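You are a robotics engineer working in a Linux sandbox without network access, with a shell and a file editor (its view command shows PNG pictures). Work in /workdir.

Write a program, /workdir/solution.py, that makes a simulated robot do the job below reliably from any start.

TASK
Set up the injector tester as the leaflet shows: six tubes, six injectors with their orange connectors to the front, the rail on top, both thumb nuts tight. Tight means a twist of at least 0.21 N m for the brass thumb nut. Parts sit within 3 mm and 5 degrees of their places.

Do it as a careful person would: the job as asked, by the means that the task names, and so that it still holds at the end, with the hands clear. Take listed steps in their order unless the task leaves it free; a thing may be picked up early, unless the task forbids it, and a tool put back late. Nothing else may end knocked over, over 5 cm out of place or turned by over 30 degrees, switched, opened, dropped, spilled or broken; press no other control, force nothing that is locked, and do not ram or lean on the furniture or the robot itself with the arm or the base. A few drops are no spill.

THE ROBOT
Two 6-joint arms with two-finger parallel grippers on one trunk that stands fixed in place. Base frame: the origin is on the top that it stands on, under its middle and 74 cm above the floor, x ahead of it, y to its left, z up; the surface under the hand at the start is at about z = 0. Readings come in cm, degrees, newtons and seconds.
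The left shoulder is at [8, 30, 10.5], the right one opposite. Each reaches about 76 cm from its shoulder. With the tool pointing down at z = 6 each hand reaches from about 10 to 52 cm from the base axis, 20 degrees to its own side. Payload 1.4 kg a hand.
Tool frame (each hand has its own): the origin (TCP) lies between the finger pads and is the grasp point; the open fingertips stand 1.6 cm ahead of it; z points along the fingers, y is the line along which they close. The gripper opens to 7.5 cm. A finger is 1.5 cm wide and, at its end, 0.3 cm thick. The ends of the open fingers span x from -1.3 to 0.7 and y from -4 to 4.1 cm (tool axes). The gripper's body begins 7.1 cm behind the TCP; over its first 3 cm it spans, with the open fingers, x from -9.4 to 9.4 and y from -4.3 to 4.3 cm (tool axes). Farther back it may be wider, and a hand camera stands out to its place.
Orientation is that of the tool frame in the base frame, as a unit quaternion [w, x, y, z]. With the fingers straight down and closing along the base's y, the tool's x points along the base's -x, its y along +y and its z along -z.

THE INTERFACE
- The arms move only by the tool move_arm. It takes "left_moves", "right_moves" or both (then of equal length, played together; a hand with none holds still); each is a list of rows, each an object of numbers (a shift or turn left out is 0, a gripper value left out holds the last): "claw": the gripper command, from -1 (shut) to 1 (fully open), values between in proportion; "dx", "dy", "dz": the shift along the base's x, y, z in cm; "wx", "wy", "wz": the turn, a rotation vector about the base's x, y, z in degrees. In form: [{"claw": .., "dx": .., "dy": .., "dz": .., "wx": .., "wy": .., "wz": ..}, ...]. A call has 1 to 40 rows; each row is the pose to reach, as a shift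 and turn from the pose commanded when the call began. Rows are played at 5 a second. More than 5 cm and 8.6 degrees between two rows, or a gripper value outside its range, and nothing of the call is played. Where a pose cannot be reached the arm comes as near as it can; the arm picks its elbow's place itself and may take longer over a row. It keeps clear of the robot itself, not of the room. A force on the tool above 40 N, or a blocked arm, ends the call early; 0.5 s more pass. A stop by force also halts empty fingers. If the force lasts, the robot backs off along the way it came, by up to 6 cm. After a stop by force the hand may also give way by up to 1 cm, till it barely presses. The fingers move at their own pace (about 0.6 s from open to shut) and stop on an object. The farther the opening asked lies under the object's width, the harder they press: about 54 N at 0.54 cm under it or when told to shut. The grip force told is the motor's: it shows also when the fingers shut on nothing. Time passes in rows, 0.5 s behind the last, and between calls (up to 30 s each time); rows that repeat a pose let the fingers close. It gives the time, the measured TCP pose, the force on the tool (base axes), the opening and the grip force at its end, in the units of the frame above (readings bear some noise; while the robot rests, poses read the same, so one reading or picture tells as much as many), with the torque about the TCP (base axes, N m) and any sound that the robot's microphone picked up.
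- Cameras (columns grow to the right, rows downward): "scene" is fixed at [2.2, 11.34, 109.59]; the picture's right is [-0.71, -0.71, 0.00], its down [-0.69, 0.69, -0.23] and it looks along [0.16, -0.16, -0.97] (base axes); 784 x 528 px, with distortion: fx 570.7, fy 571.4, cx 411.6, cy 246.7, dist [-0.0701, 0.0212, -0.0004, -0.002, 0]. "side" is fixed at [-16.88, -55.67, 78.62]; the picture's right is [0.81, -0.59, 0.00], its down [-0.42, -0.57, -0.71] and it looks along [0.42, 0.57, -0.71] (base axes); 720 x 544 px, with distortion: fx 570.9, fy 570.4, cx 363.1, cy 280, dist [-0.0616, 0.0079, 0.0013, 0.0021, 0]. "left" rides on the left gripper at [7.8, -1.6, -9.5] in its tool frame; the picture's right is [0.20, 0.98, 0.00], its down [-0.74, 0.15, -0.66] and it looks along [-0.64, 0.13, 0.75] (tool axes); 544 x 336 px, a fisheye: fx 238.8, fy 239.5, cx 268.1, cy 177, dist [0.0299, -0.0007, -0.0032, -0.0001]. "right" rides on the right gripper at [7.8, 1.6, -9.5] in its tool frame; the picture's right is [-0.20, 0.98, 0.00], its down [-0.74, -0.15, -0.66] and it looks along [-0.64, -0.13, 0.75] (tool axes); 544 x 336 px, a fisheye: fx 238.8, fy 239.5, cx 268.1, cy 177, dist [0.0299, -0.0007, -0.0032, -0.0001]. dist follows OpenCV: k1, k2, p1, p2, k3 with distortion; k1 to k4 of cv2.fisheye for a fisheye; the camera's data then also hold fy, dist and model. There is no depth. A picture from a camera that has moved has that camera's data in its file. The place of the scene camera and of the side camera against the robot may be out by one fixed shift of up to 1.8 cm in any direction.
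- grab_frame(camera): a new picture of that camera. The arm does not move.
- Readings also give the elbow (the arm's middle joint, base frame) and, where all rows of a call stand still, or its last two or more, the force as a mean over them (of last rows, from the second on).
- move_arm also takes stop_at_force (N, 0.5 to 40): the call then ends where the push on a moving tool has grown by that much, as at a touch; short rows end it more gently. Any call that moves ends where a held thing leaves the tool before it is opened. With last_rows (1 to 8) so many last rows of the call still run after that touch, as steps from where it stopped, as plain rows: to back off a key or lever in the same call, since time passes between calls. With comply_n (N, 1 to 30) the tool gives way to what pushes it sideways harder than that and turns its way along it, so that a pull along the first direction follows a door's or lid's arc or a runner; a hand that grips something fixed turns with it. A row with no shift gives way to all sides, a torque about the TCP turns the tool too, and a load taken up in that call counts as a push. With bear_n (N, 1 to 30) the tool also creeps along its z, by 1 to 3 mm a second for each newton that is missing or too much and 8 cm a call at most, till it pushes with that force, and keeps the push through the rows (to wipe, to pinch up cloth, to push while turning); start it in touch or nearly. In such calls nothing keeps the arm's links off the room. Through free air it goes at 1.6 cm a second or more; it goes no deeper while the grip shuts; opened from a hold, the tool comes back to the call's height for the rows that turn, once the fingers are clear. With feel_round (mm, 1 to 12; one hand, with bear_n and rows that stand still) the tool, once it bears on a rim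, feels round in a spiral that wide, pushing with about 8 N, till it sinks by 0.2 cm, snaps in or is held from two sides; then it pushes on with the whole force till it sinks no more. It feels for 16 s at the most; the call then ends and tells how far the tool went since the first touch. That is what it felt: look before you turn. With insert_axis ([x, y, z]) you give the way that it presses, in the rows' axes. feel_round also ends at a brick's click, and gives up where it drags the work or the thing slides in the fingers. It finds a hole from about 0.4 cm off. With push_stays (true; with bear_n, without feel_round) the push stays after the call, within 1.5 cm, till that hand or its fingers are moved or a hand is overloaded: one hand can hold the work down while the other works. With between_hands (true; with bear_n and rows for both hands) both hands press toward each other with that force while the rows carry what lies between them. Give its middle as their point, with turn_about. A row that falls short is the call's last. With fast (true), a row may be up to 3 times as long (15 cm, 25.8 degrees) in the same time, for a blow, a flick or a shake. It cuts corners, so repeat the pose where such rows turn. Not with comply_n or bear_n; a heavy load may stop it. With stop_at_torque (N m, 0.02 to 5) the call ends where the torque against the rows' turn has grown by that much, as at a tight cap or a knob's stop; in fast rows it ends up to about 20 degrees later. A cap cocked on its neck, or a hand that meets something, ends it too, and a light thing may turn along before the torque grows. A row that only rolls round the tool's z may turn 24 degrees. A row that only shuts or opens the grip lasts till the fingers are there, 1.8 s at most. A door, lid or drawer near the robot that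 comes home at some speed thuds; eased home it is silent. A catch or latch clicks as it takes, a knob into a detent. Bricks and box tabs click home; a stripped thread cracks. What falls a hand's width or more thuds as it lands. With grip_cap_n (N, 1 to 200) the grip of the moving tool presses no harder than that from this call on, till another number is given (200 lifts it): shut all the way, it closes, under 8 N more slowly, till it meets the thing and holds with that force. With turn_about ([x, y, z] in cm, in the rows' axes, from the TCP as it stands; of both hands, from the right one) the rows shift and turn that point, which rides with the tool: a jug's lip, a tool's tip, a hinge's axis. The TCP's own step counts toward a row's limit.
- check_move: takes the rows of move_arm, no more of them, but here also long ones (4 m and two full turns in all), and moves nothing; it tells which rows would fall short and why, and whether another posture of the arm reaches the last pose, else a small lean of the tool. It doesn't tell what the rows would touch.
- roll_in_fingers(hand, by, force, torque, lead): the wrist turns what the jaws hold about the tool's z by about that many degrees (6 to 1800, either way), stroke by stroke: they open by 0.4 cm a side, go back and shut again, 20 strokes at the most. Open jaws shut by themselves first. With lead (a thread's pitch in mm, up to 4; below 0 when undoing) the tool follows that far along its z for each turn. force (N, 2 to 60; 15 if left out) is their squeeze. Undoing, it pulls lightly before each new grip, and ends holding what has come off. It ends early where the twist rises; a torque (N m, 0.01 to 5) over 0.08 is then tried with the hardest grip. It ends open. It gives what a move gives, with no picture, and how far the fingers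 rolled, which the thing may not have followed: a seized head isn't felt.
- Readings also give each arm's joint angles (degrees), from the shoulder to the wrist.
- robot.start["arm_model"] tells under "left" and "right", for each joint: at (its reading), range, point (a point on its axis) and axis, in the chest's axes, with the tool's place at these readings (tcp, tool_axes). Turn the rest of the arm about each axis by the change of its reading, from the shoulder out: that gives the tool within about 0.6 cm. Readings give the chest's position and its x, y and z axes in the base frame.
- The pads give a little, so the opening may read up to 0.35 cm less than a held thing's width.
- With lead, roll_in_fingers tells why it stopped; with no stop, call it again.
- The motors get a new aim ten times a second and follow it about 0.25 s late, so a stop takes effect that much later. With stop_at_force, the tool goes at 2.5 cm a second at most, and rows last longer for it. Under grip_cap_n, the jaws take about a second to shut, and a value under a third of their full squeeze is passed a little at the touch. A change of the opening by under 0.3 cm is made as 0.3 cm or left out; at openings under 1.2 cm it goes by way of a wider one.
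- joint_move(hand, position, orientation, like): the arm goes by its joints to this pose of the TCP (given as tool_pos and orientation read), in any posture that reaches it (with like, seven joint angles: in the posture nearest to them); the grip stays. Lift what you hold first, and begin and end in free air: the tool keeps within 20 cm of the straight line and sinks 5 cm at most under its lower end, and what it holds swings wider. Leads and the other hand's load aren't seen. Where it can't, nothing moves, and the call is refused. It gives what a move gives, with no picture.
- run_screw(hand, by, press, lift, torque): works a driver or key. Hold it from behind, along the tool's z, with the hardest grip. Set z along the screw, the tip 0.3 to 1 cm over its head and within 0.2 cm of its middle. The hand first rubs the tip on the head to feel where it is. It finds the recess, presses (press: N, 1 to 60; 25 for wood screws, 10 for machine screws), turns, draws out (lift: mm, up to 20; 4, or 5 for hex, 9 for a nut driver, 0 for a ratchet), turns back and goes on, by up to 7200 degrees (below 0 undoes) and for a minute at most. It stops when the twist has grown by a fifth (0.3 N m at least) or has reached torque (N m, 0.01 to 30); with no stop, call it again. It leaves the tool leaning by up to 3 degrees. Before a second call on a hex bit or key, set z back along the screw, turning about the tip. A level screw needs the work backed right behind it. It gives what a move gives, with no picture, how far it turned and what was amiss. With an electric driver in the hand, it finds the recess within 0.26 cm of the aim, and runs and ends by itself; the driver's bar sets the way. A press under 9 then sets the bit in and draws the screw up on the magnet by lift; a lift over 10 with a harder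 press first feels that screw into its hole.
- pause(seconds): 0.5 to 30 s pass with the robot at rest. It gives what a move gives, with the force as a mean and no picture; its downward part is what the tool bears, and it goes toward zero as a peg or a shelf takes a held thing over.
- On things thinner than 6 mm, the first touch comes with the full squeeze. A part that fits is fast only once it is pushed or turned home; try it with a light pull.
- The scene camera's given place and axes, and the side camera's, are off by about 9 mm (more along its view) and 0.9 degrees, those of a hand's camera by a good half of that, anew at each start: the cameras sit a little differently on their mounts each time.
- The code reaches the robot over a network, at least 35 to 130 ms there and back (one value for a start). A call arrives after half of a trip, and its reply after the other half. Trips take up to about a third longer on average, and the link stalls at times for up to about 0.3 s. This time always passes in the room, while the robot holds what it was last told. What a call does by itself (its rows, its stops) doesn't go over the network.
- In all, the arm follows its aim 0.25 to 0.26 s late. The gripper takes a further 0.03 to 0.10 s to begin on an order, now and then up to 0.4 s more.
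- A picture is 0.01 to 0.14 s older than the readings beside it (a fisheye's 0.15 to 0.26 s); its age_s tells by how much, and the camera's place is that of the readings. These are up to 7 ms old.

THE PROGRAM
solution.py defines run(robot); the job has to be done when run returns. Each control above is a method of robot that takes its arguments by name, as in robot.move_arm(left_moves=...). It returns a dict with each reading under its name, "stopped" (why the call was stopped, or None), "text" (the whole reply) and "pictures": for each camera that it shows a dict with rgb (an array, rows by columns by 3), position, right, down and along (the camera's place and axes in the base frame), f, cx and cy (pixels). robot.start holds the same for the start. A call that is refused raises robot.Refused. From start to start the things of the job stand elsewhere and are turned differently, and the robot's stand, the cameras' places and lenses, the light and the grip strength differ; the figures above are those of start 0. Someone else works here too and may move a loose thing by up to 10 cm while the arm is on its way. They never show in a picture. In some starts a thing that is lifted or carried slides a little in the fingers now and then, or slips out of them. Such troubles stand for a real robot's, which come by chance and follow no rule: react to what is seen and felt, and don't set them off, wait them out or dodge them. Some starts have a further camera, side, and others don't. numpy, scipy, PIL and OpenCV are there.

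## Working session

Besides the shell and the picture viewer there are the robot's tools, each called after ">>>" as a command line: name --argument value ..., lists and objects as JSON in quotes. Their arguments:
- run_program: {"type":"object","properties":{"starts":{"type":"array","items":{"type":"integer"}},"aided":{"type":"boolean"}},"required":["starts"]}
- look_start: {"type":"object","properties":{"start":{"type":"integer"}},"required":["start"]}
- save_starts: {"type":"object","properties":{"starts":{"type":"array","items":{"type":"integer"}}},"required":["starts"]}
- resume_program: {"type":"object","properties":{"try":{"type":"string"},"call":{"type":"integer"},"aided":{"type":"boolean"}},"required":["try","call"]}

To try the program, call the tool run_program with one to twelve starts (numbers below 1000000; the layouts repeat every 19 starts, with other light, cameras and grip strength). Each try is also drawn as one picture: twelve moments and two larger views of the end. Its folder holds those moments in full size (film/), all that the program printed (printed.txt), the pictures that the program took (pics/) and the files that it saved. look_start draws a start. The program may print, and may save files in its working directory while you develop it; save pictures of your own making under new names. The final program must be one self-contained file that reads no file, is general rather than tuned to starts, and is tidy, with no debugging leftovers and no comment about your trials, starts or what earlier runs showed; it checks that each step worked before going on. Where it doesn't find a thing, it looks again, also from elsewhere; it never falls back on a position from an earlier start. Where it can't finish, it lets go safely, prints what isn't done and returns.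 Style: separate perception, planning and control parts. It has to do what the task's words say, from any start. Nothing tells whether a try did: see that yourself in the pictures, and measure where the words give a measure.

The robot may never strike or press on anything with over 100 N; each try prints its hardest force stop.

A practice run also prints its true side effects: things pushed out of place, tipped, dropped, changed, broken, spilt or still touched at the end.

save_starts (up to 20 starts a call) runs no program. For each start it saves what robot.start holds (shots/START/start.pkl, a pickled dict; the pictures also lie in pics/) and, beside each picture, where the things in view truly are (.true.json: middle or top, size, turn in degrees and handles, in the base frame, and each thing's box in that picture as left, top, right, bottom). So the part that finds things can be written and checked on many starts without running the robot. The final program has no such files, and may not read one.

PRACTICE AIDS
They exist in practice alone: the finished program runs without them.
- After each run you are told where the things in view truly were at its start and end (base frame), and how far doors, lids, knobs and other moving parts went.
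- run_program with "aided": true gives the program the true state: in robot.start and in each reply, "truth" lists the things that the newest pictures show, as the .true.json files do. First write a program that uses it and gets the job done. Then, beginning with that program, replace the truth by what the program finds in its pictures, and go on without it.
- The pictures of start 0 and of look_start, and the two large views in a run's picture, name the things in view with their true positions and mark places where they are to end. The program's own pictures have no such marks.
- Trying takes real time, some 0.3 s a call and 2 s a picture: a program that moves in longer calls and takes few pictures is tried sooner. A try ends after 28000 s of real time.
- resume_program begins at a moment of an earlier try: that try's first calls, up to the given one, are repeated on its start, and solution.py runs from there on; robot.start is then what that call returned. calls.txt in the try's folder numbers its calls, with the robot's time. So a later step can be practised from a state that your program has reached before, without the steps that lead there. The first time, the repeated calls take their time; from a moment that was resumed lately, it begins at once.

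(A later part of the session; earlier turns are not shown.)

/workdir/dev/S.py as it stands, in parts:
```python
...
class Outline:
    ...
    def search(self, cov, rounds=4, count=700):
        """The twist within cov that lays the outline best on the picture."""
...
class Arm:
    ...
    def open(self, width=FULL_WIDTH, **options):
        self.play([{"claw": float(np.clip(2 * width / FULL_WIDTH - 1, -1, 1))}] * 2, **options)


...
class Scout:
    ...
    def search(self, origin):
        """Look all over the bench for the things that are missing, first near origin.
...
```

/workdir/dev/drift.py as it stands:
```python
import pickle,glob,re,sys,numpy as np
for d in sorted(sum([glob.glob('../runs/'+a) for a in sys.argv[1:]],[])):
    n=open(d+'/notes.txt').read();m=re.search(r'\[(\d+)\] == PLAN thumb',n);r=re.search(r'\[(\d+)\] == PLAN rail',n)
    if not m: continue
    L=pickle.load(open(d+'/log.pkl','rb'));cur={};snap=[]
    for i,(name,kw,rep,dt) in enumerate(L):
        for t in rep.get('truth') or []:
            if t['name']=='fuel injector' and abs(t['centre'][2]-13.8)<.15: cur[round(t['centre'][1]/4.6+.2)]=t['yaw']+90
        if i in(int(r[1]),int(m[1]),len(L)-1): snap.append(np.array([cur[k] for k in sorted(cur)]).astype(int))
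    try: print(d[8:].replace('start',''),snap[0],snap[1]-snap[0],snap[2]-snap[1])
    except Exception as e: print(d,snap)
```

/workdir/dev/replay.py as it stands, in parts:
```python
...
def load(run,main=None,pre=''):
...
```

>>> run_program --starts '[39,40,41,42,44,45,46,47,49,51,52,56]' --aided true

```text
start 39: the program ran to its end; ended at 2057 s after 961 calls; force stops 0; side effects: none; picture: runs/022_start39/film.png
truly, at the start (base frame, cm): measuring tube middle [20.3, 22.6, 5.0], turned -126.0 degrees; fuel injector middle [26.6, -25.2, 4.0], turned -83.0 degrees; measuring tube middle [27.7, 33.5, 5.0], turned -116.0 degrees; fuel injector middle [27.2, -30.2, 4.0], turned -83.0 degrees; measuring tube middle [15.8, 34.4, 5.0], turned 81.0 degrees; fuel injector middle [27.9, -35.2, 4.0], turned -83.0 degrees; measuring tube middle [40.2, 27.4, 5.0], turned 157.0 degrees; fuel injector middle [33.1, -24.4, 4.0], turned -83.0 degrees; measuring tube middle [46.0, 34.2, 5.0], turned -76.0 degrees; fuel injector middle [33.7, -29.4, 4.0], turned -83.0 degrees; measuring tube middle [34.4, 47.6, 5.0], turned -75.0 degrees; fuel injector middle [34.3, -34.3, 4.0], turned -83.0 degrees; red fuel rail middle [45.9, 5.5, 2.1], turned -85.0 degrees; brass thumb nut middle [48.0, 25.8, 1.0], turned -120.0 degrees; brass thumb nut middle [40.9, -21.4, 1.0], turned -86.0 degrees; injector holder middle [31.0, -29.7, 1.1], turned -83.0 degrees
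truly, at the end (base frame, cm): measuring tube middle [31.5, 7.3, 7.0], turned 173.0 degrees; fuel injector middle [30.7, 2.7, 13.8], turned -90.0 degrees; measuring tube middle [31.5, 16.5, 7.0], turned 173.0 degrees; fuel injector middle [30.7, 7.3, 13.8], turned -89.0 degrees; measuring tube middle [31.5, 2.7, 7.0], turned -58.0 degrees; fuel injector middle [30.7, 11.9, 13.8], turned -87.0 degrees; measuring tube middle [31.5, -1.9, 7.0], turned 8.0 degrees; fuel injector middle [30.7, 16.5, 13.8], turned -90.0 degrees; measuring tube middle [31.5, 11.9, 7.0], turned -125.0 degrees; fuel injector middle [30.8, -6.6, 13.8], turned -83.0 degrees; measuring tube middle [31.5, -6.5, 7.0], turned 95.0 degrees; fuel injector middle [30.7, -1.8, 13.8], turned -93.0 degrees; red fuel rail middle [31.5, 5.0, 18.0], turned -90.0 degrees; brass thumb nut middle [31.5, 20.2, 19.5], turned 91.0 degrees; brass thumb nut middle [31.5, -10.2, 19.6], turned 59.0 degrees
The tester is set up.
[595] TROUBLE something is not where it was [] [961] calls 961 real 2545.74 in calls 1423.62

start 40: the program ran to its end; ended at 1876 s after 574 calls; force stops 0; side effects: none; picture: runs/022_start40/film.png
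truly, at the start (base frame, cm): measuring tube middle [17.1, 20.0, 5.0], turned -70.0 degrees; fuel injector middle [29.1, -30.9, 4.0], turned -102.0 degrees; measuring tube middle [27.0, 24.4, 5.0], turned 79.0 degrees; fuel injector middle [28.1, -35.8, 4.0], turned -102.0 degrees; measuring tube middle [25.7, 34.5, 5.0], turned -88.0 degrees; fuel injector middle [27.1, -40.7, 4.0], turned -102.0 degrees; measuring tube middle [33.5, 19.8, 5.0], turned -32.0 degrees; fuel injector middle [35.5, -32.2, 4.0], turned -102.0 degrees; measuring tube middle [46.3, 20.5, 5.0], turned -66.0 degrees; fuel injector middle [34.5, -37.1, 4.0], turned -102.0 degrees; measuring tube middle [42.5, 31.3, 5.0], turned -120.0 degrees; fuel injector middle [33.5, -42.0, 4.0], turned -102.0 degrees; red fuel rail middle [46.8, -6.1, 2.1], turned -104.0 degrees; brass thumb nut middle [45.2, 14.5, 1.0], turned -102.0 degrees; brass thumb nut middle [46.0, -28.0, 1.0], turned -112.0 degrees; injector holder middle [31.8, -36.6, 1.1], turned -102.0 degrees
truly, at the end (base frame, cm): measuring tube middle [31.5, 6.5, 7.0], turned -51.0 degrees; fuel injector middle [24.7, -29.7, 1.8], turned -105.0 degrees; measuring tube middle [31.5, 1.9, 7.0], turned 70.0 degrees; fuel injector middle [30.7, 6.5, 13.8], turned -89.0 degrees; measuring tube middle [31.5, -2.7, 7.0], turned 153.0 degrees; fuel injector middle [30.7, 1.9, 13.8], turned -90.0 degrees; measuring tube middle [31.5, -7.3, 7.0], turned -153.0 degrees; fuel injector middle [30.8, -16.5, 13.8], turned -89.0 degrees; measuring tube middle [31.5, -11.9, 7.0], turned -176.0 degrees; fuel injector middle [30.8, -2.7, 13.8], turned -90.0 degrees; measuring tube middle [31.5, -16.5, 7.0], turned 89.0 degrees; fuel injector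 middle [30.8, -11.9, 13.8], turned -90.0 degrees; red fuel rail middle [46.8, -6.1, 2.1], turned -104.0 degrees; brass thumb nut middle [45.2, 14.5, 1.0], turned -102.0 degrees; brass thumb nut middle [46.0, -28.0, 1.0], turned -112.0 degrees
Not done: injector, 1 of 6 not in place.
Not done: rail, 1 of 1 not in place.
Not done: thumb nut, 2 of 2 not in place.
Not done: the thumb nuts are not both proved tight (no hand can take the injector as it lies).
hand can take the injector as it lies []
[524] TROUBLE no hand can take the injector as it lies []
[536] TROUBLE no hand can take the injector as it lies []
[548] TROUBLE no hand can take the injector as it lies []
[560] TROUBLE no hand can take the injector as it lies []
[572] TROUBLE no hand can take the injector as it lies [] [574] calls 574 real 3874.85 in calls 1013.60

start 41: the program ran to its end; ended at 2582 s after 1004 calls; force stops 0; side effects: none; picture: runs/022_start41/film.png
truly, at the start (base frame, cm): measuring tube middle [24.3, 28.7, 5.0], turned -56.0 degrees; fuel injector middle [15.1, -16.1, 4.0], turned -75.0 degrees; measuring tube middle [28.6, 35.4, 5.0], turned -104.0 degrees; fuel injector middle [16.3, -21.0, 4.0], turned -75.0 degrees; measuring tube middle [17.0, 42.8, 5.0], turned -31.0 degrees; fuel injector middle [17.6, -25.8, 4.0], turned -75.0 degrees; measuring tube middle [40.8, 34.3, 5.0], turned -87.0 degrees; fuel injector middle [21.4, -14.5, 4.0], turned -75.0 degrees; measuring tube middle [49.0, 34.3, 5.0], turned -66.0 degrees; fuel injector middle [22.6, -19.3, 4.0], turned -75.0 degrees; measuring tube middle [38.7, 41.6, 5.0], turned 8.0 degrees; fuel injector middle [23.9, -24.2, 4.0], turned -75.0 degrees; red fuel rail middle [44.1, 8.9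, 2.1], turned -105.0 degrees; brass thumb nut middle [47.9, 28.9, 1.0], turned -90.0 degrees; brass thumb nut middle [33.2, -19.5, 1.0], turned -66.0 degrees; injector holder middle [20.0, -20.0, 1.1], turned -75.0 degrees
truly, at the end (base frame, cm): measuring tube middle [31.5, 2.7, 7.0], turned -84.0 degrees; fuel injector middle [30.7, -1.9, 13.8], turned -90.0 degrees; measuring tube middle [31.5, 16.5, 7.0], turned 176.0 degrees; fuel injector middle [30.7, -6.5, 13.8], turned -94.0 degrees; measuring tube middle [31.5, -1.9, 7.0], turned -131.0 degrees; fuel injector middle [30.8, 7.2, 13.8], turned -85.0 degrees; measuring tube middle [31.5, 11.9, 7.0], turned -168.0 degrees; fuel injector middle [30.8, 2.5, 13.8], turned -76.0 degrees; measuring tube middle [31.5, -6.5, 7.0], turned 174.0 degrees; fuel injector middle [30.8, 16.5, 13.8], turned -90.0 degrees; measuring tube middle [31.5, 7.3, 7.0], turned -39.0 degrees; fuel injector middle [30.8, 11.9, 13.8], turned -90.0 degrees; red fuel rail middle [31.5, 5.0, 18.1], turned -90.0 degrees; brass thumb nut middle [31.5, 20.2, 19.5], turned -115.0 degrees; brass thumb nut middle [31.5, -10.2, 19.6], turned 122.0 degrees
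The tester is set up.
[476] TROUBLE there is no room to take the injector as planned [] [1004] calls 1004 real 3697.37 in calls 1797.09

start 42: the program ran to its end; ended at 2306 s after 669 calls; force stops 0; side effects: none; picture: runs/022_start42/film.png
truly, at the start (base frame, cm): measuring tube middle [17.6, 17.1, 5.0], turned 145.0 degrees; fuel injector middle [23.6, -30.3, 4.0], turned -82.0 degrees; measuring tube middle [20.0, 27.1, 5.0], turned -125.0 degrees; fuel injector middle [24.3, -35.2, 4.0], turned -82.0 degrees; measuring tube middle [27.5, 26.3, 5.0], turned -106.0 degrees; fuel injector middle [25.0, -40.2, 4.0], turned -82.0 degrees; measuring tube middle [43.6, 20.2, 5.0], turned -104.0 degrees; fuel injector middle [30.0, -29.4, 4.0], turned -82.0 degrees; measuring tube middle [34.4, 28.3, 5.0], turned -94.0 degrees; fuel injector middle [30.7, -34.3, 4.0], turned -82.0 degrees; measuring tube middle [25.5, 20.6, 5.0], turned -93.0 degrees; fuel injector middle [31.4, -39.3, 4.0], turned -82.0 degrees; red fuel rail middle [47.0, -3.7, 2.1], turned 105.0 degrees; brass thumb nut middle [50.2, 18.8, 1.0], turned 39.0 degrees; brass thumb nut middle [46.9, -24.7, 1.0], turned -88.0 degrees; injector holder middle [28.0, -34.7, 1.1], turned -82.0 degrees
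truly, at the end (base frame, cm): measuring tube middle [31.5, 6.5, 7.0], turned -165.0 degrees; fuel injector middle [30.8, -11.9, 13.8], turned -90.0 degrees; measuring tube middle [31.6, -11.9, 7.0], turned 146.0 degrees; fuel injector middle [30.8, -16.5, 13.8], turned -90.0 degrees; measuring tube middle [31.5, -2.7, 7.0], turned -138.0 degrees; fuel injector middle [30.7, -2.7, 13.8], turned -90.0 degrees; measuring tube middle [31.6, -16.5, 7.0], turned -103.0 degrees; fuel injector middle [26.4, -25.7, 1.9], turned -118.0 degrees; measuring tube middle [31.5, 1.9, 7.0], turned 157.0 degrees; fuel injector middle [30.8, 1.9, 13.8], turned -90.0 degrees; measuring tube middle [31.5, -7.3, 7.0], turned -94.0 degrees; fuel injector middle [30.7, 6.5, 13.8], turned -89.0 degrees; red fuel rail middle [47.0, -3.7, 2.1], turned 105.0 degrees; brass thumb nut middle [50.2, 18.8, 1.0], turned 39.0 degrees; brass thumb nut middle [46.9, -24.7, 1.0], turned -88.0 degrees
Not done: injector, 1 of 6 not in place.
Not done: rail, 1 of 1 not in place.
Not done: thumb nut, 2 of 2 not in place.
Not done: the thumb nuts are not both proved tight (no hand can take the injector as it lies).
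hand can take the injector as it lies []
[617] TROUBLE no hand can take the injector as it lies []
[629] TROUBLE no hand can take the injector as it lies []
[642] TROUBLE no hand can take the injector as it lies []
[654] TROUBLE no hand can take the injector as it lies []
[667] TROUBLE no hand can take the injector as it lies [] [669] calls 669 real 4262.17 in calls 1188.27

start 44: the program ran to its end; ended at 2026 s after 926 calls; force stops 0; side effects: none; picture: runs/022_start44/film.png
truly, at the start (base frame, cm): measuring tube middle [24.1, 28.8, 5.0], turned -90.0 degrees; fuel injector middle [24.2, -22.0, 4.0], turned -88.0 degrees; measuring tube middle [21.6, 34.0, 5.0], turned -72.0 degrees; fuel injector middle [24.3, -27.0, 4.0], turned -88.0 degrees; measuring tube middle [28.9, 46.6, 5.0], turned -107.0 degrees; fuel injector middle [24.5, -32.0, 4.0], turned -88.0 degrees; measuring tube middle [40.0, 30.4, 5.0], turned -121.0 degrees; fuel injector middle [30.7, -21.8, 4.0], turned -88.0 degrees; measuring tube middle [47.5, 38.3, 5.0], turned -171.0 degrees; fuel injector middle [30.8, -26.8, 4.0], turned -88.0 degrees; measuring tube middle [34.1, 36.6, 5.0], turned -79.0 degrees; fuel injector middle [31.0, -31.8, 4.0], turned -88.0 degrees; red fuel rail middle [44.7, 9.0, 2.1], turned -98.0 degrees; brass thumb nut middle [47.2, 29.9, 1.0], turned 85.0 degrees; brass thumb nut middle [40.5, -20.9, 1.0], turned -77.0 degrees; injector holder middle [28.1, -26.9, 1.1], turned -88.0 degrees
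truly, at the end (base frame, cm): measuring tube middle [31.5, 7.3, 7.0], turned -108.0 degrees; fuel injector middle [30.7, 7.3, 13.8], turned -90.0 degrees; measuring tube middle [31.5, 2.7, 7.0], turned 167.0 degrees; fuel injector middle [30.8, 2.7, 13.8], turned -89.0 degrees; measuring tube middle [31.5, 16.5, 7.0], turned 102.0 degrees; fuel injector middle [30.7, -6.5, 13.8], turned -91.0 degrees; measuring tube middle [31.5, -1.9, 7.0], turned 78.0 degrees; fuel injector middle [30.8, -1.9, 13.8], turned -90.0 degrees; measuring tube middle [31.5, -6.5, 7.0], turned 18.0 degrees; fuel injector middle [30.7, 11.9, 13.8], turned -90.0 degrees; measuring tube middle [31.5, 11.9, 7.0], turned -140.0 degrees; fuel injector middle [30.7, 16.5, 13.8], turned -89.0 degrees; red fuel rail middle [31.5, 5.0, 18.0], turned -90.0 degrees; brass thumb nut middle [31.5, 20.2, 19.5], turned 61.0 degrees; brass thumb nut middle [31.5, -10.2, 19.5], turned -61.0 degrees
The tester is set up.
[506] TROUBLE the left arm stopped: stopped in row 5 (left hand): the held thing [926] calls 926 real 2393.28 in calls 1448.34

start 45: the program ran to its end; ended at 4057 s after 1256 calls; force stops 0; side effects: none; picture: runs/022_start45/film.png
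truly, at the start (base frame, cm): measuring tube middle [20.7, 20.0, 5.0], turned -90.0 degrees; fuel injector middle [25.8, -22.0, 4.0], turned -121.0 degrees; measuring tube middle [20.6, 25.9, 5.0], turned -116.0 degrees; fuel injector middle [23.2, -26.3, 4.0], turned -121.0 degrees; measuring tube middle [21.5, 35.3, 5.0], turned -78.0 degrees; fuel injector middle [20.6, -30.6, 4.0], turned -121.0 degrees; measuring tube middle [27.5, 32.0, 5.0], turned -98.0 degrees; fuel injector middle [31.3, -25.4, 4.0], turned -121.0 degrees; measuring tube middle [30.4, 39.2, 5.0], turned -76.0 degrees; fuel injector middle [28.8, -29.7, 4.0], turned -121.0 degrees; measuring tube middle [23.3, 44.6, 5.0], turned -107.0 degrees; fuel injector middle [26.2, -33.9, 4.0], turned -121.0 degrees; red fuel rail middle [45.8, 11.5, 2.1], turned -89.0 degrees; brass thumb nut middle [41.5, 36.2, 1.0], turned -132.0 degrees; brass thumb nut middle [42.4, -24.8, 1.0], turned -58.0 degrees; injector holder middle [26.4, -28.3, 1.1], turned -121.0 degrees
truly, at the end (base frame, cm): measuring tube middle [31.5, 11.9, 7.0], turned -81.0 degrees; fuel injector middle [30.7, 2.7, 13.8], turned -90.0 degrees; measuring tube middle [31.5, 2.7, 7.0], turned 155.0 degrees; fuel injector middle [30.7, 11.9, 13.8], turned -89.0 degrees; measuring tube middle [31.5, 7.3, 7.0], turned -180.0 degrees; fuel injector middle [30.7, -1.9, 13.8], turned -89.0 degrees; measuring tube middle [31.5, -1.9, 7.0], turned -178.0 degrees; fuel injector middle [30.7, 7.3, 13.8], turned -90.0 degrees; measuring tube middle [31.5, -6.5, 7.0], turned -137.0 degrees; fuel injector middle [30.7, -6.5, 13.8], turned -90.0 degrees; measuring tube middle [31.5, 16.5, 7.0], turned 124.0 degrees; fuel injector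 middle [30.7, 16.5, 13.8], turned -89.0 degrees; red fuel rail middle [31.5, 5.0, 18.0], turned -90.0 degrees; brass thumb nut middle [31.5, 20.2, 19.5], turned -164.0 degrees; brass thumb nut middle [31.5, -10.2, 19.6], turned 27.0 degrees
The tester is set up.
[707] NOT SEATED injector 2
[736] TROUBLE something is not where it was [] [1256] calls 1256 real 5475.87 in calls 2337.81

start 46: the program ran to its end; ended at 2376 s after 766 calls; force stops 0; side effects: none; picture: runs/022_start46/film.png
truly, at the start (base frame, cm): measuring tube middle [19.8, 17.1, 5.0], turned -62.0 degrees; fuel injector middle [22.0, -30.0, 4.0], turned -99.0 degrees; measuring tube middle [26.1, 22.0, 5.0], turned -141.0 degrees; fuel injector middle [21.2, -34.9, 4.0], turned -99.0 degrees; measuring tube middle [24.3, 30.7, 5.0], turned -103.0 degrees; fuel injector middle [20.5, -39.9, 4.0], turned -99.0 degrees; measuring tube middle [33.0, 19.7, 5.0], turned -91.0 degrees; fuel injector middle [28.4, -31.0, 4.0], turned -99.0 degrees; measuring tube middle [32.6, 26.2, 5.0], turned -110.0 degrees; fuel injector middle [27.7, -35.9, 4.0], turned -99.0 degrees; measuring tube middle [46.3, 34.1, 5.0], turned -86.0 degrees; fuel injector middle [26.9, -40.8, 4.0], turned -99.0 degrees; red fuel rail middle [43.9, -3.6, 2.1], turned 99.0 degrees; brass thumb nut middle [42.1, 23.2, 1.0], turned -53.0 degrees; brass thumb nut middle [46.3, -28.2, 1.0], turned -179.0 degrees; injector holder middle [25.0, -35.5, 1.1], turned -99.0 degrees
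truly, at the end (base frame, cm): measuring tube middle [31.5, 6.5, 7.0], turned -92.0 degrees; fuel injector middle [30.8, -11.9, 13.8], turned -90.0 degrees; measuring tube middle [31.5, 1.9, 7.0], turned -141.0 degrees; fuel injector middle [30.8, 6.5, 13.8], turned -89.0 degrees; measuring tube middle [31.5, -11.9, 7.0], turned 127.0 degrees; fuel injector middle [30.7, -2.7, 13.8], turned -90.0 degrees; measuring tube middle [31.5, -7.3, 7.0], turned -120.0 degrees; fuel injector middle [30.8, 1.9, 13.8], turned -91.0 degrees; measuring tube middle [31.5, -16.5, 7.0], turned 104.0 degrees; fuel injector middle [30.8, -16.5, 13.8], turned -91.0 degrees; measuring tube middle [31.5, -2.7, 7.0], turned -117.0 degrees; fuel injector middle [30.8, -7.3, 13.8], turned -90.0 degrees; red fuel rail middle [46.9, -3.6, 1.3], turned 102.0 degrees; brass thumb nut middle [42.1, 23.2, 1.0], turned -53.0 degrees; brass thumb nut middle [46.3, -28.2, 1.0], turned -179.0 degrees; injector holder middle [25.0, -35.5, 1.1], turned -99.0 degrees
Not done: rail, 1 of 1 not in place.
Not done: thumb nut, 2 of 2 not in place.
Not done: the thumb nuts are not both proved tight (no hand can take the rail as it lies).
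ies []
[724] TROUBLE no hand can take the rail as it lies []
[732] TROUBLE no hand can take the rail as it lies []
[740] TROUBLE no hand can take the rail as it lies []
[748] TROUBLE no hand can take the rail as it lies []
[756] TROUBLE no hand can take the rail as it lies []
[764] TROUBLE no hand can take the rail as it lies [] [766] calls 766 real 3832.63 in calls 1286.40

start 47: the program ran to its end; ended at 2169 s after 994 calls; force stops 0; side effects: none; picture: runs/022_start47/film.png
truly, at the start (base frame, cm): measuring tube middle [23.6, 47.7, 5.0], turned 67.0 degrees; fuel injector middle [19.7, -4.9, 4.0], turned -93.0 degrees; measuring tube middle [17.3, 57.4, 5.0], turned -103.0 degrees; fuel injector middle [19.4, -9.9, 4.0], turned -93.0 degrees; measuring tube middle [25.4, 57.7, 5.0], turned -148.0 degrees; fuel injector middle [19.1, -14.9, 4.0], turned -93.0 degrees; measuring tube middle [33.1, 49.9, 5.0], turned -101.0 degrees; fuel injector middle [26.2, -5.3, 4.0], turned -93.0 degrees; measuring tube middle [42.9, 56.5, 5.0], turned -1.0 degrees; fuel injector middle [25.9, -10.3, 4.0], turned -93.0 degrees; measuring tube middle [37.1, 65.2, 5.0], turned -85.0 degrees; fuel injector middle [25.6, -15.2, 4.0], turned -93.0 degrees; red fuel rail middle [46.8, 20.9, 2.1], turned -108.0 degrees; brass thumb nut middle [42.2, 51.4, 1.0], turned -125.0 degrees; brass thumb nut middle [40.2, -2.5, 1.0], turned -78.0 degrees; injector holder middle [23.2, -10.1, 1.1], turned -93.0 degrees
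truly, at the end (base frame, cm): measuring tube middle [31.5, 27.3, 7.0], turned -82.0 degrees; fuel injector middle [30.8, 31.9, 13.8], turned -89.0 degrees; measuring tube middle [31.5, 36.5, 7.0], turned 7.0 degrees; fuel injector middle [30.7, 22.7, 13.8], turned -90.0 degrees; measuring tube middle [31.5, 31.9, 7.0], turned 132.0 degrees; fuel injector middle [30.7, 13.5, 13.8], turned -90.0 degrees; measuring tube middle [31.5, 13.5, 7.0], turned -162.0 degrees; fuel injector middle [30.7, 36.5, 13.8], turned -90.0 degrees; measuring tube middle [31.5, 22.7, 7.0], turned -60.0 degrees; fuel injector middle [30.7, 18.1, 13.8], turned -89.0 degrees; measuring tube middle [31.5, 18.1, 7.0], turned 155.0 degrees; fuel injector middle [30.7, 27.3, 13.8], turned -90.0 degrees; red fuel rail middle [31.5, 25.0, 18.0], turned -90.0 degrees; brass thumb nut middle [31.5, 9.8, 19.5], turned -94.0 degrees; brass thumb nut middle [31.5, 40.2, 19.5], turned 50.0 degrees
The tester is set up.
[44] TROUBLE something is not where it was []
[610] TROUBLE the left arm stopped: stopped in row 6 (left hand): the held thing
[629] TROUBLE the left arm stopped: stopped in row 3 (left hand): the held thing [994] calls 994 real 3025.89 in calls 1495.09

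start 49: the program ran to its end; ended at 1986 s after 921 calls; force stops 0; side effects: none; picture: runs/022_start49/film.png
truly, at the start (base frame, cm): measuring tube middle [39.6, 15.1, 5.0], turned -69.0 degrees; fuel injector middle [17.7, -33.8, 4.0], turned -86.0 degrees; measuring tube middle [21.0, 15.6, 5.0], turned -14.0 degrees; fuel injector middle [18.0, -38.8, 4.0], turned -86.0 degrees; measuring tube middle [26.9, 26.8, 5.0], turned -65.0 degrees; fuel injector middle [18.4, -43.8, 4.0], turned -86.0 degrees; measuring tube middle [45.2, 15.2, 5.0], turned -73.0 degrees; fuel injector middle [24.2, -33.3, 4.0], turned -86.0 degrees; measuring tube middle [37.0, 22.0, 5.0], turned -53.0 degrees; fuel injector middle [24.5, -38.3, 4.0], turned -86.0 degrees; measuring tube middle [25.7, 38.1, 5.0], turned -122.0 degrees; fuel injector middle [24.8, -43.3, 4.0], turned -86.0 degrees; red fuel rail middle [46.4, -8.0, 2.1], turned 71.0 degrees; brass thumb nut middle [47.1, 21.8, 1.0], turned 68.0 degrees; brass thumb nut middle [33.3, -30.4, 1.0], turned -67.0 degrees; injector holder middle [21.8, -38.5, 1.1], turned -86.0 degrees
truly, at the end (base frame, cm): measuring tube middle [31.5, -7.3, 7.0], turned -139.0 degrees; fuel injector middle [30.7, -7.3, 13.8], turned -89.0 degrees; measuring tube middle [31.5, -11.9, 7.0], turned -14.0 degrees; fuel injector middle [30.7, -2.7, 13.8], turned -90.0 degrees; measuring tube middle [31.5, 1.9, 7.0], turned -75.0 degrees; fuel injector middle [30.7, -16.5, 13.8], turned -89.0 degrees; measuring tube middle [31.5, -2.7, 7.0], turned -101.0 degrees; fuel injector middle [30.7, 1.9, 13.8], turned -90.0 degrees; measuring tube middle [31.5, -16.5, 7.0], turned -53.0 degrees; fuel injector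 middle [30.7, -11.9, 13.8], turned -91.0 degrees; measuring tube middle [31.5, 6.5, 7.0], turned 140.0 degrees; fuel injector middle [30.7, 6.5, 13.8], turned -91.0 degrees; red fuel rail middle [31.5, -5.0, 18.1], turned 90.0 degrees; brass thumb nut middle [31.5, 10.2, 19.5], turned -90.0 degrees; brass thumb nut middle [31.5, -20.2, 19.6], turned 151.0 degrees; injector holder middle [21.8, -38.5, 1.1], turned -86.0 degrees
The tester is set up.
 [921] calls 921 real 2461.76 in calls 1378.14

start 51: the program ran to its end; ended at 3789 s after 1234 calls; force stops 0; side effects: none; picture: runs/022_start51/film.png
truly, at the start (base frame, cm): measuring tube middle [12.4, 9.7, 5.0], turned -86.0 degrees; fuel injector middle [19.2, -32.1, 4.0], turned -91.0 degrees; measuring tube middle [15.0, 26.0, 5.0], turned -120.0 degrees; fuel injector middle [19.1, -37.1, 4.0], turned -91.0 degrees; measuring tube middle [31.2, 33.5, 5.0], turned -112.0 degrees; fuel injector middle [19.0, -42.1, 4.0], turned -91.0 degrees; measuring tube middle [31.8, 12.1, 5.0], turned -116.0 degrees; fuel injector middle [25.7, -32.2, 4.0], turned -91.0 degrees; measuring tube middle [24.3, 24.9, 5.0], turned -58.0 degrees; fuel injector middle [25.6, -37.2, 4.0], turned -91.0 degrees; measuring tube middle [22.9, 31.5, 5.0], turned -123.0 degrees; fuel injector middle [25.5, -42.2, 4.0], turned -91.0 degrees; red fuel rail middle [35.1, -8.2, 2.1], turned 80.0 degrees; brass thumb nut middle [38.4, 14.9, 1.0], turned -58.0 degrees; brass thumb nut middle [36.6, -28.8, 1.0], turned -85.0 degrees; injector holder middle [22.9, -37.2, 1.1], turned -91.0 degrees
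truly, at the end (base frame, cm): measuring tube middle [21.5, -16.5, 7.0], turned -96.0 degrees; fuel injector middle [20.7, -7.3, 13.8], turned -90.0 degrees; measuring tube middle [21.5, -7.3, 7.0], turned 159.0 degrees; fuel injector middle [20.8, -2.7, 13.8], turned -89.0 degrees; measuring tube middle [21.5, 6.5, 7.0], turned -143.0 degrees; fuel injector middle [20.8, -11.9, 13.8], turned -90.0 degrees; measuring tube middle [21.5, 1.9, 7.0], turned -116.0 degrees; fuel injector middle [20.8, 6.5, 13.8], turned -89.0 degrees; measuring tube middle [21.5, -11.9, 7.0], turned -179.0 degrees; fuel injector middle [20.7, -16.5, 13.8], turned -90.0 degrees; measuring tube middle [21.5, -2.7, 7.0], turned -153.0 degrees; fuel injector middle [20.7, 1.9, 13.8], turned -90.0 degrees; red fuel rail middle [21.5, -5.0, 18.0], turned 90.0 degrees; brass thumb nut middle [21.5, 10.2, 19.5], turned -176.0 degrees; brass thumb nut middle [21.5, -20.2, 19.5], turned 62.0 degrees; injector holder middle [22.9, -37.2, 1.1], turned -91.0 degrees
The tester is set up.
[125] TROUBLE something is not where it was []
[211] TROUBLE something is not where it was []
[289] TROUBLE something is not where it was []
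[561] TROUBLE something is not where it was []
[863] TROUBLE something is not where it was [] [1234] calls 1234 real 4766.41 in calls 2116.62

start 52: the program ran to its end; ended at 2560 s after 1150 calls; force stops 0; side effects: none; picture: runs/022_start52/film.png
truly, at the start (base frame, cm): measuring tube middle [21.8, -1.3, 5.0], turned -67.0 degrees; fuel injector middle [24.6, -53.5, 4.0], turned -106.0 degrees; measuring tube middle [29.1, 2.1, 5.0], turned -91.0 degrees; fuel injector middle [23.2, -58.3, 4.0], turned -106.0 degrees; measuring tube middle [26.6, 14.4, 5.0], turned 61.0 degrees; fuel injector middle [21.9, -63.1, 4.0], turned -106.0 degrees; measuring tube middle [43.6, 2.5, 5.0], turned -68.0 degrees; fuel injector middle [30.9, -55.3, 4.0], turned -106.0 degrees; measuring tube middle [37.7, 3.1, 5.0], turned -168.0 degrees; fuel injector middle [29.5, -60.1, 4.0], turned -106.0 degrees; measuring tube middle [35.2, 15.8, 5.0], turned -83.0 degrees; fuel injector middle [28.1, -64.9, 4.0], turned -106.0 degrees; red fuel rail middle [43.4, -20.8, 2.1], turned -99.0 degrees; brass thumb nut middle [51.8, 2.7, 1.0], turned -114.0 degrees; brass thumb nut middle [43.9, -52.7, 1.0], turned -113.0 degrees; leaflet middle [62.6, -28.9, 13.3], turned -85.0 degrees
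truly, at the end (base frame, cm): measuring tube middle [31.5, -13.5, 7.0], turned -107.0 degrees; fuel injector middle [30.8, -13.5, 13.8], turned -91.0 degrees; measuring tube middle [31.5, -27.3, 7.0], turned -105.0 degrees; fuel injector middle [30.8, -27.3, 13.8], turned -89.0 degrees; measuring tube middle [31.5, -36.5, 7.0], turned -31.0 degrees; fuel injector middle [30.8, -22.7, 13.8], turned -90.0 degrees; measuring tube middle [31.5, -31.9, 7.0], turned -29.0 degrees; fuel injector middle [30.8, -36.5, 13.8], turned -90.0 degrees; measuring tube middle [31.5, -18.1, 7.0], turned -88.0 degrees; fuel injector middle [30.8, -31.9, 13.8], turned -89.0 degrees; measuring tube middle [31.5, -22.7, 7.0], turned -72.0 degrees; fuel injector middle [30.8, -18.1, 13.8], turned -91.0 degrees; red fuel rail middle [31.6, -25.0, 18.0], turned -90.0 degrees; brass thumb nut middle [31.5, -40.2, 19.5], turned -24.0 degrees; brass thumb nut middle [31.5, -9.8, 19.5], turned -84.0 degrees; injector holder middle [26.9, -59.3, 1.1], turned -106.0 degrees
The tester is set up.
[91] TROUBLE the right arm stopped: stopped in row 6 (right hand): the held thin
[590] TROUBLE the right arm stopped: stopped in row 6 (right hand): the held thi [1150] calls 1150 real 3866.57 in calls 1791.29

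start 56: the program ran to its end; ended at 2937 s after 726 calls; force stops 0; side effects: none; picture: runs/022_start56/film.png
truly, at the start (base frame, cm): measuring tube middle [18.6, 53.1, 5.0], turned -67.0 degrees; fuel injector middle [22.3, 0.3, 4.0], turned -114.0 degrees; measuring tube middle [23.7, 61.6, 5.0], turned -77.0 degrees; fuel injector middle [20.3, -4.3, 4.0], turned -114.0 degrees; measuring tube middle [13.1, 58.8, 5.0], turned -99.0 degrees; fuel injector middle [18.3, -8.9, 4.0], turned -114.0 degrees; measuring tube middle [28.4, 55.2, 5.0], turned 85.0 degrees; fuel injector middle [28.2, -2.3, 4.0], turned -114.0 degrees; measuring tube middle [38.6, 56.6, 5.0], turned -15.0 degrees; fuel injector middle [26.2, -6.9, 4.0], turned -114.0 degrees; measuring tube middle [30.3, 72.6, 5.0], turned -86.0 degrees; fuel injector middle [24.2, -11.5, 4.0], turned -114.0 degrees; red fuel rail middle [40.0, 28.3, 2.1], turned -72.0 degrees; brass thumb nut middle [43.6, 48.7, 1.0], turned -57.0 degrees; brass thumb nut middle [39.6, 6.1, 1.0], turned -114.0 degrees; leaflet middle [58.9, 18.2, 13.3], turned -88.0 degrees
truly, at the end (base frame, cm): measuring tube middle [26.5, 23.1, 7.0], turned -137.0 degrees; fuel injector middle [25.7, 18.5, 13.8], turned -91.0 degrees; measuring tube middle [26.5, 32.3, 7.0], turned 124.0 degrees; fuel injector middle [25.8, 36.9, 13.8], turned -90.0 degrees; measuring tube middle [26.5, 18.5, 7.0], turned 171.0 degrees; fuel injector middle [25.8, 41.5, 13.8], turned -90.0 degrees; measuring tube middle [26.5, 27.7, 7.0], turned -94.0 degrees; fuel injector middle [25.8, 32.3, 13.8], turned -90.0 degrees; measuring tube middle [26.5, 36.9, 7.0], turned -44.0 degrees; fuel injector middle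 [25.8, 23.1, 13.8], turned -90.0 degrees; measuring tube middle [26.5, 41.5, 7.0], turned -105.0 degrees; fuel injector middle [20.6, -14.4, 1.8], turned -81.0 degrees; red fuel rail middle [40.0, 28.3, 2.1], turned -72.0 degrees; brass thumb nut middle [43.6, 48.7, 1.0], turned -57.0 degrees; brass thumb nut middle [39.6, 6.1, 1.0], turned -114.0 degrees
Not done: injector, 1 of 6 not in place.
Not done: rail, 1 of 1 not in place.
Not done: thumb nut, 2 of 2 not in place.
Not done: the thumb nuts are not both proved tight (no loose injector is to be found).
ose injector is to be found []
[721] TROUBLE no loose injector is to be found []
[722] TROUBLE no loose injector is to be found []
[723] TROUBLE no loose injector is to be found []
[724] TROUBLE no loose injector is to be found []
[725] TROUBLE no loose injector is to be found []
[726] TROUBLE no loose injector is to be found [] [726] calls 726 real 4643.62 in calls 1463.63
```

```bash
cd /workdir/dev; python3 drift.py '022_*' | tr -s ' '; cat > drift2.py <<'EOF'
import pickle,glob,re,sys,numpy as np
d='../runs/'+sys.argv[1]
n=open(d+'/notes.txt').read();m=int(re.search(r'\[(\d+)\] == PLAN thumb',n)[1])
ev={int(x[1]):x[2] for x in re.finditer(r'\[(\d+)\] (stroke.*|twists[^(]*|== PLAN thumb)',n)}
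L=pickle.load(open(d+'/log.pkl','rb'));cur={};last=None
for i,(name,kw,rep,dt) in enumerate(L):
    for t in rep.get('truth') or []:
        if t['name']=='fuel injector' and abs(t['centre'][2]-13.8)<.25: cur[round(t['centre'][1]/4.6+.2)]=t['yaw']+90
    s=[int(cur[k]) for k in sorted(cur)]
    if i>=m and s!=last: print(i,'YAW',s,[(t['name'][-4:],t['centre'],t['tilt']) for t in rep.get('truth') or [] if t['name'][-4:] in('rail',' nut')]);last=s
    if i>=m and i in ev: print(i,re.sub(r'\s+',' ',ev[i]).replace('0.','.')[:130])
EOF
python3 drift2.py 022_start41;python3 drift2.py 022_start39
```

```text
022_39 [-1 0 0 -1 2 0] [8 0 0 0 0 0] [ 0 -3 0 2 1 0]
022_41 [-1 0 0 2 2 0] [0 0 0 0 0 0] [-3 0 14 3 -2 0]
022_44 [-1 0 1 0 0 1] [0 0 0 0 0 0] [0 0 0 0 0 0]
022_45 [0 1 1 0 1 1] [0 0 0 0 0 0] [ 0 0 -1 0 0 0]
022_47 [0 0 1 0 1 0] [ 0 1 -1 0 0 0] [0 0 0 0 0 0]
022_49 [ 1 0 1 0 0 -1] [0 0 0 0 0 0] [ 0 -1 0 0 0 0]
022_51 [0 0 0 1 0 1] [0 0 0 0 0 0] [0 0 0 0 0 0]
022_52 [ 0 1 1 0 0 -1] [ 0 0 0 0 -1 0] [0 0 0 0 0 0]
668 YAW [-1, 0, 0, 2, 2, 0] [('rail', [31.5, 5.0, 18.0], 0), (' nut', [47.9, 28.9, 1.0], 0), (' nut', [33.2, -19.5, 1.0], 0)]
668 == PLAN thumb
698 stroke 0 left 36.00 [ 4. -8.]
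780 == PLAN thumb
810 stroke 1 right 36.00 [ 96. -24.]
905 twists .03 [ . -.03 .03 .08 .12 .08 .13 .09 .14 .12 .16 .04 .1 .2 .19] 
906 YAW [-3, 0, 1, 1, 0, 0] [('rail', [31.5, 5.0, 18.0], 0), (' nut', [31.5, 20.2, 19.6], 0), (' nut', [31.5, -10.2, 19.6], 0)]
908 YAW [-4, 0, 2, 1, 0, 0] [('rail', [31.5, 5.0, 18.0], 0), (' nut', [31.5, 20.2, 19.6], 0), (' nut', [31.5, -10.2, 19.6], 0)]
908 stroke 0 left 36.00 [ 4. -8.]
909 YAW [-4, 0, 8, 2, 0, 0] [('rail', [31.5, 5.0, 18.0], 0), (' nut', [31.5, 20.2, 19.6], 0), (' nut', [31.5, -10.2, 19.6], 0)]
910 YAW [-4, 0, 11, 2, 0, 0] [('rail', [31.5, 5.0, 18.0], 0), (' nut', [31.5, 20.2, 19.6], 0), (' nut', [31.5, -10.2, 19.6], 0)]
911 YAW [-4, 0, 12, 3, 0, 0] [('rail', [31.5, 5.0, 18.0], 0), (' nut', [31.5, 20.2, 19.6], 0), (' nut', [31.5, -10.2, 19.6], 0)]
919 YAW [-4, 0, 12, 4, 0, 0] [('rail', [31.5, 5.0, 18.0], 0), (' nut', [31.5, 20.2, 19.6], 0), (' nut', [31.5, -10.2, 19.6], 0)]
920 YAW [-4, 0, 13, 4, 0, 0] [('rail', [31.5, 5.0, 18.0], 0), (' nut', [31.5, 20.2, 19.6], 0), (' nut', [31.5, -10.2, 19.6], 0)]
934 twists .02 [ . .02 -.04 .1 .12 .13 -.02 .03 .06 .18 .07] 
935 YAW [-4, 0, 13, 5, 0, 0] [('rail', [31.5, 5.0, 18.0], 0), (' nut', [31.5, 20.2, 19.5], 0), (' nut', [31.5, -10.2, 19.6], 0)]
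939 YAW [-4, 0, 14, 5, 0, 0] [('rail', [31.5, 5.0, 18.0], 0), (' nut', [31.5, 20.2, 19.5], 0), (' nut', [31.5, -10.2, 19.6], 0)]
943 twists .02 [ . .15 -.03 .14 .11 .5 .53] 
946 stroke 1 right 36.00 [ 96. -24.]
976 twists -.02 [ . -.02 .06 .2 .26 .2 .19 .25 .3 .35 .33 .32 .36 .39 .4 ] 
979 stroke 0 left 36.00 [ 4. -8.]
999 twists .02 [. .25 .18 .58 .56] 
587 YAW [7, 7, 0, 0, -1, 2, 0] [('rail', [31.5, 5.0, 18.0], 0), (' nut', [48.0, 25.8, 1.0], 0), (' nut', [40.9, -21.4, 1.0], 0)]
587 == PLAN thumb
608 == PLAN thumb
655 stroke 0 left 24.00 [ 36. -84.]
741 == PLAN thumb
772 stroke 1 right 36.00 [10. -24.]
846 YAW [7, 7, -1, 0, -1, 2, 0] [('rail', [31.5, 5.0, 18.1], 0), (' nut', [31.5, 20.2, 19.5], 0), (' nut', [31.5, -10.2, 19.7], 0)]
866 twists .04 [ . -.06 .08 -.01 .07 -.01 -.01 -.01 -.01 -.03 .14 .21] 
880 twists .04 [ . -.11 -.07 -.02 .03 .01 .04 . -.01 .14 .19 .22] 
883 stroke 0 left 24.00 [ 36. -84.]
900 YAW [7, 7, -2, 0, 0, 2, 0] [('rail', [31.5, 5.0, 18.0], 0), (' nut', [31.5, 20.2, 19.5], 0), (' nut', [31.5, -10.2, 19.6], 0)]
901 YAW [7, 7, -3, 0, 0, 2, 0] [('rail', [31.5, 5.0, 18.0], 0), (' nut', [31.5, 20.2, 19.5], 0), (' nut', [31.5, -10.2, 19.6], 0)]
902 YAW [7, 7, -3, 0, 1, 2, 0] [('rail', [31.5, 5.0, 18.0], 0), (' nut', [31.5, 20.2, 19.5], 0), (' nut', [31.5, -10.2, 19.6], 0)]
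903 YAW [7, 7, -3, 0, 1, 3, 0] [('rail', [31.5, 5.0, 18.0], 0), (' nut', [31.5, 20.2, 19.5], 0), (' nut', [31.5, -10.2, 19.6], 0)]
909 twists .02 [. .03 .03 .12 .08 .21 .39 .36 .51 .54] 
912 stroke 1 right 36.00 [10. -24.]
933 twists .04 [. .25 .3 .36 .43] 
936 stroke 0 left 24.00 [ 36. -84.]
956 twists .02 [. .42 .27 .59 .66] 
```

```bash
cd /workdir/dev; cat > drift3.py <<'EOF'
import pickle,re,sys,numpy as np
d='../runs/'+sys.argv[1];a,b=map(int,sys.argv[2:4])
L=pickle.load(open(d+'/log.pkl','rb'));last=None
for i in range(a,b):
    name,kw,r,dt=L[i]
    T=sorted([t for t in r.get('truth') or [] if t['name']=='fuel injector'],key=lambda t:t['centre'][1])
    s=[int(t['yaw']+90) for t in T],[t['tilt'] for t in T]
    h='left' if 'left_moves' in kw else 'right'
    if s!=last or len(sys.argv)>4: print(i,round(r.get('time_s',0)),name[:4],h[0],*s,r.get(h+'_tool_pos'),r.get(h+'_wrist_force'))
    last=s
EOF
python3 drift3.py 022_start41 893 914 | tr -d ','; echo; python3 drift3.py 022_start39 530 590| tr -d ','; grep -E '^\[5[678][0-9]\] (check injector 5|lowered)' ../runs/022_start39/notes.txt | cut -c1-150
```

```text
893 2357 move r [-1 0 0 2 2 0] [0 0 0 0 0 0] [31.55 -11.06 20.1] [2.3 0.8 4.4]
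906 2374 move r [-3 0 1 1 0 0] [0 0 0 0 0 0] [31.22 -11.11 19.66] [2.2 2.2 1.9]
908 2376 move r [-4 0 2 1 0 0] [0 0 0 0 0 0] [31.28 -11.03 22.75] [-1.0 -1.7 -3.3]
909 2386 move r [-4 0 8 2 0 0] [0 0 0 0 0 0] [26.59 -52.15 24.62] [1.0 0.4 0.5]
910 2391 move r [-4 0 11 2 0 0] [0 0 0 0 0 0] [0.21 -58.74 24.4] [-0.5 -0.1 0.8]
911 2399 move l [-4 0 12 3 0 0] [0 0 0 0 0 0] [32.6 38.98 25.13] [2.5 0.1 3.2]

530 1053 move l [-1 0 0 -1 2 0] [0 0 0 0 0 0] [42.13 5.02 16.01] [-4.6 4.3 -2.4]
567 1120 move l [6 0 0 -1 2 0] [0 0 0 0 0 0] [31.3 4.19 18.59] [4.3 -4.5 0.9]
573 1126 move l [7 0 0 -1 2 0] [0 0 0 0 0 0] [31.62 3.73 23.41] [-1.2 1.0 -1.7]
[571] lowered 0 [ 0.04  0.04  0.07  0.12 -0.55  0.05] ([31.5, 5.0, 18.1], -90.0, 0, [16.0, 20.1])
[579] check injector 5 0.73 41 0.25 LOOSE [-0.   -0.    0.03  0.28  0.29  7.65] ([30.7, -6.6, 13.8], -83.0, 0, [10.4, 17.2])
[585] check injector 5 0.69 74 0.42 LOOSE [-0.01  0.01 -0.07  0.71 -0.28  5.88] ([30.7, -6.6, 13.8], -83.0, 0, [10.4, 17.2])
[587] check injector 5 0.66 80 0.46  [-0.   -0.02  0.    0.07  0.    2.72] ([30.7, -6.6, 13.8], -83.0, 0, [10.4, 17.2])
```

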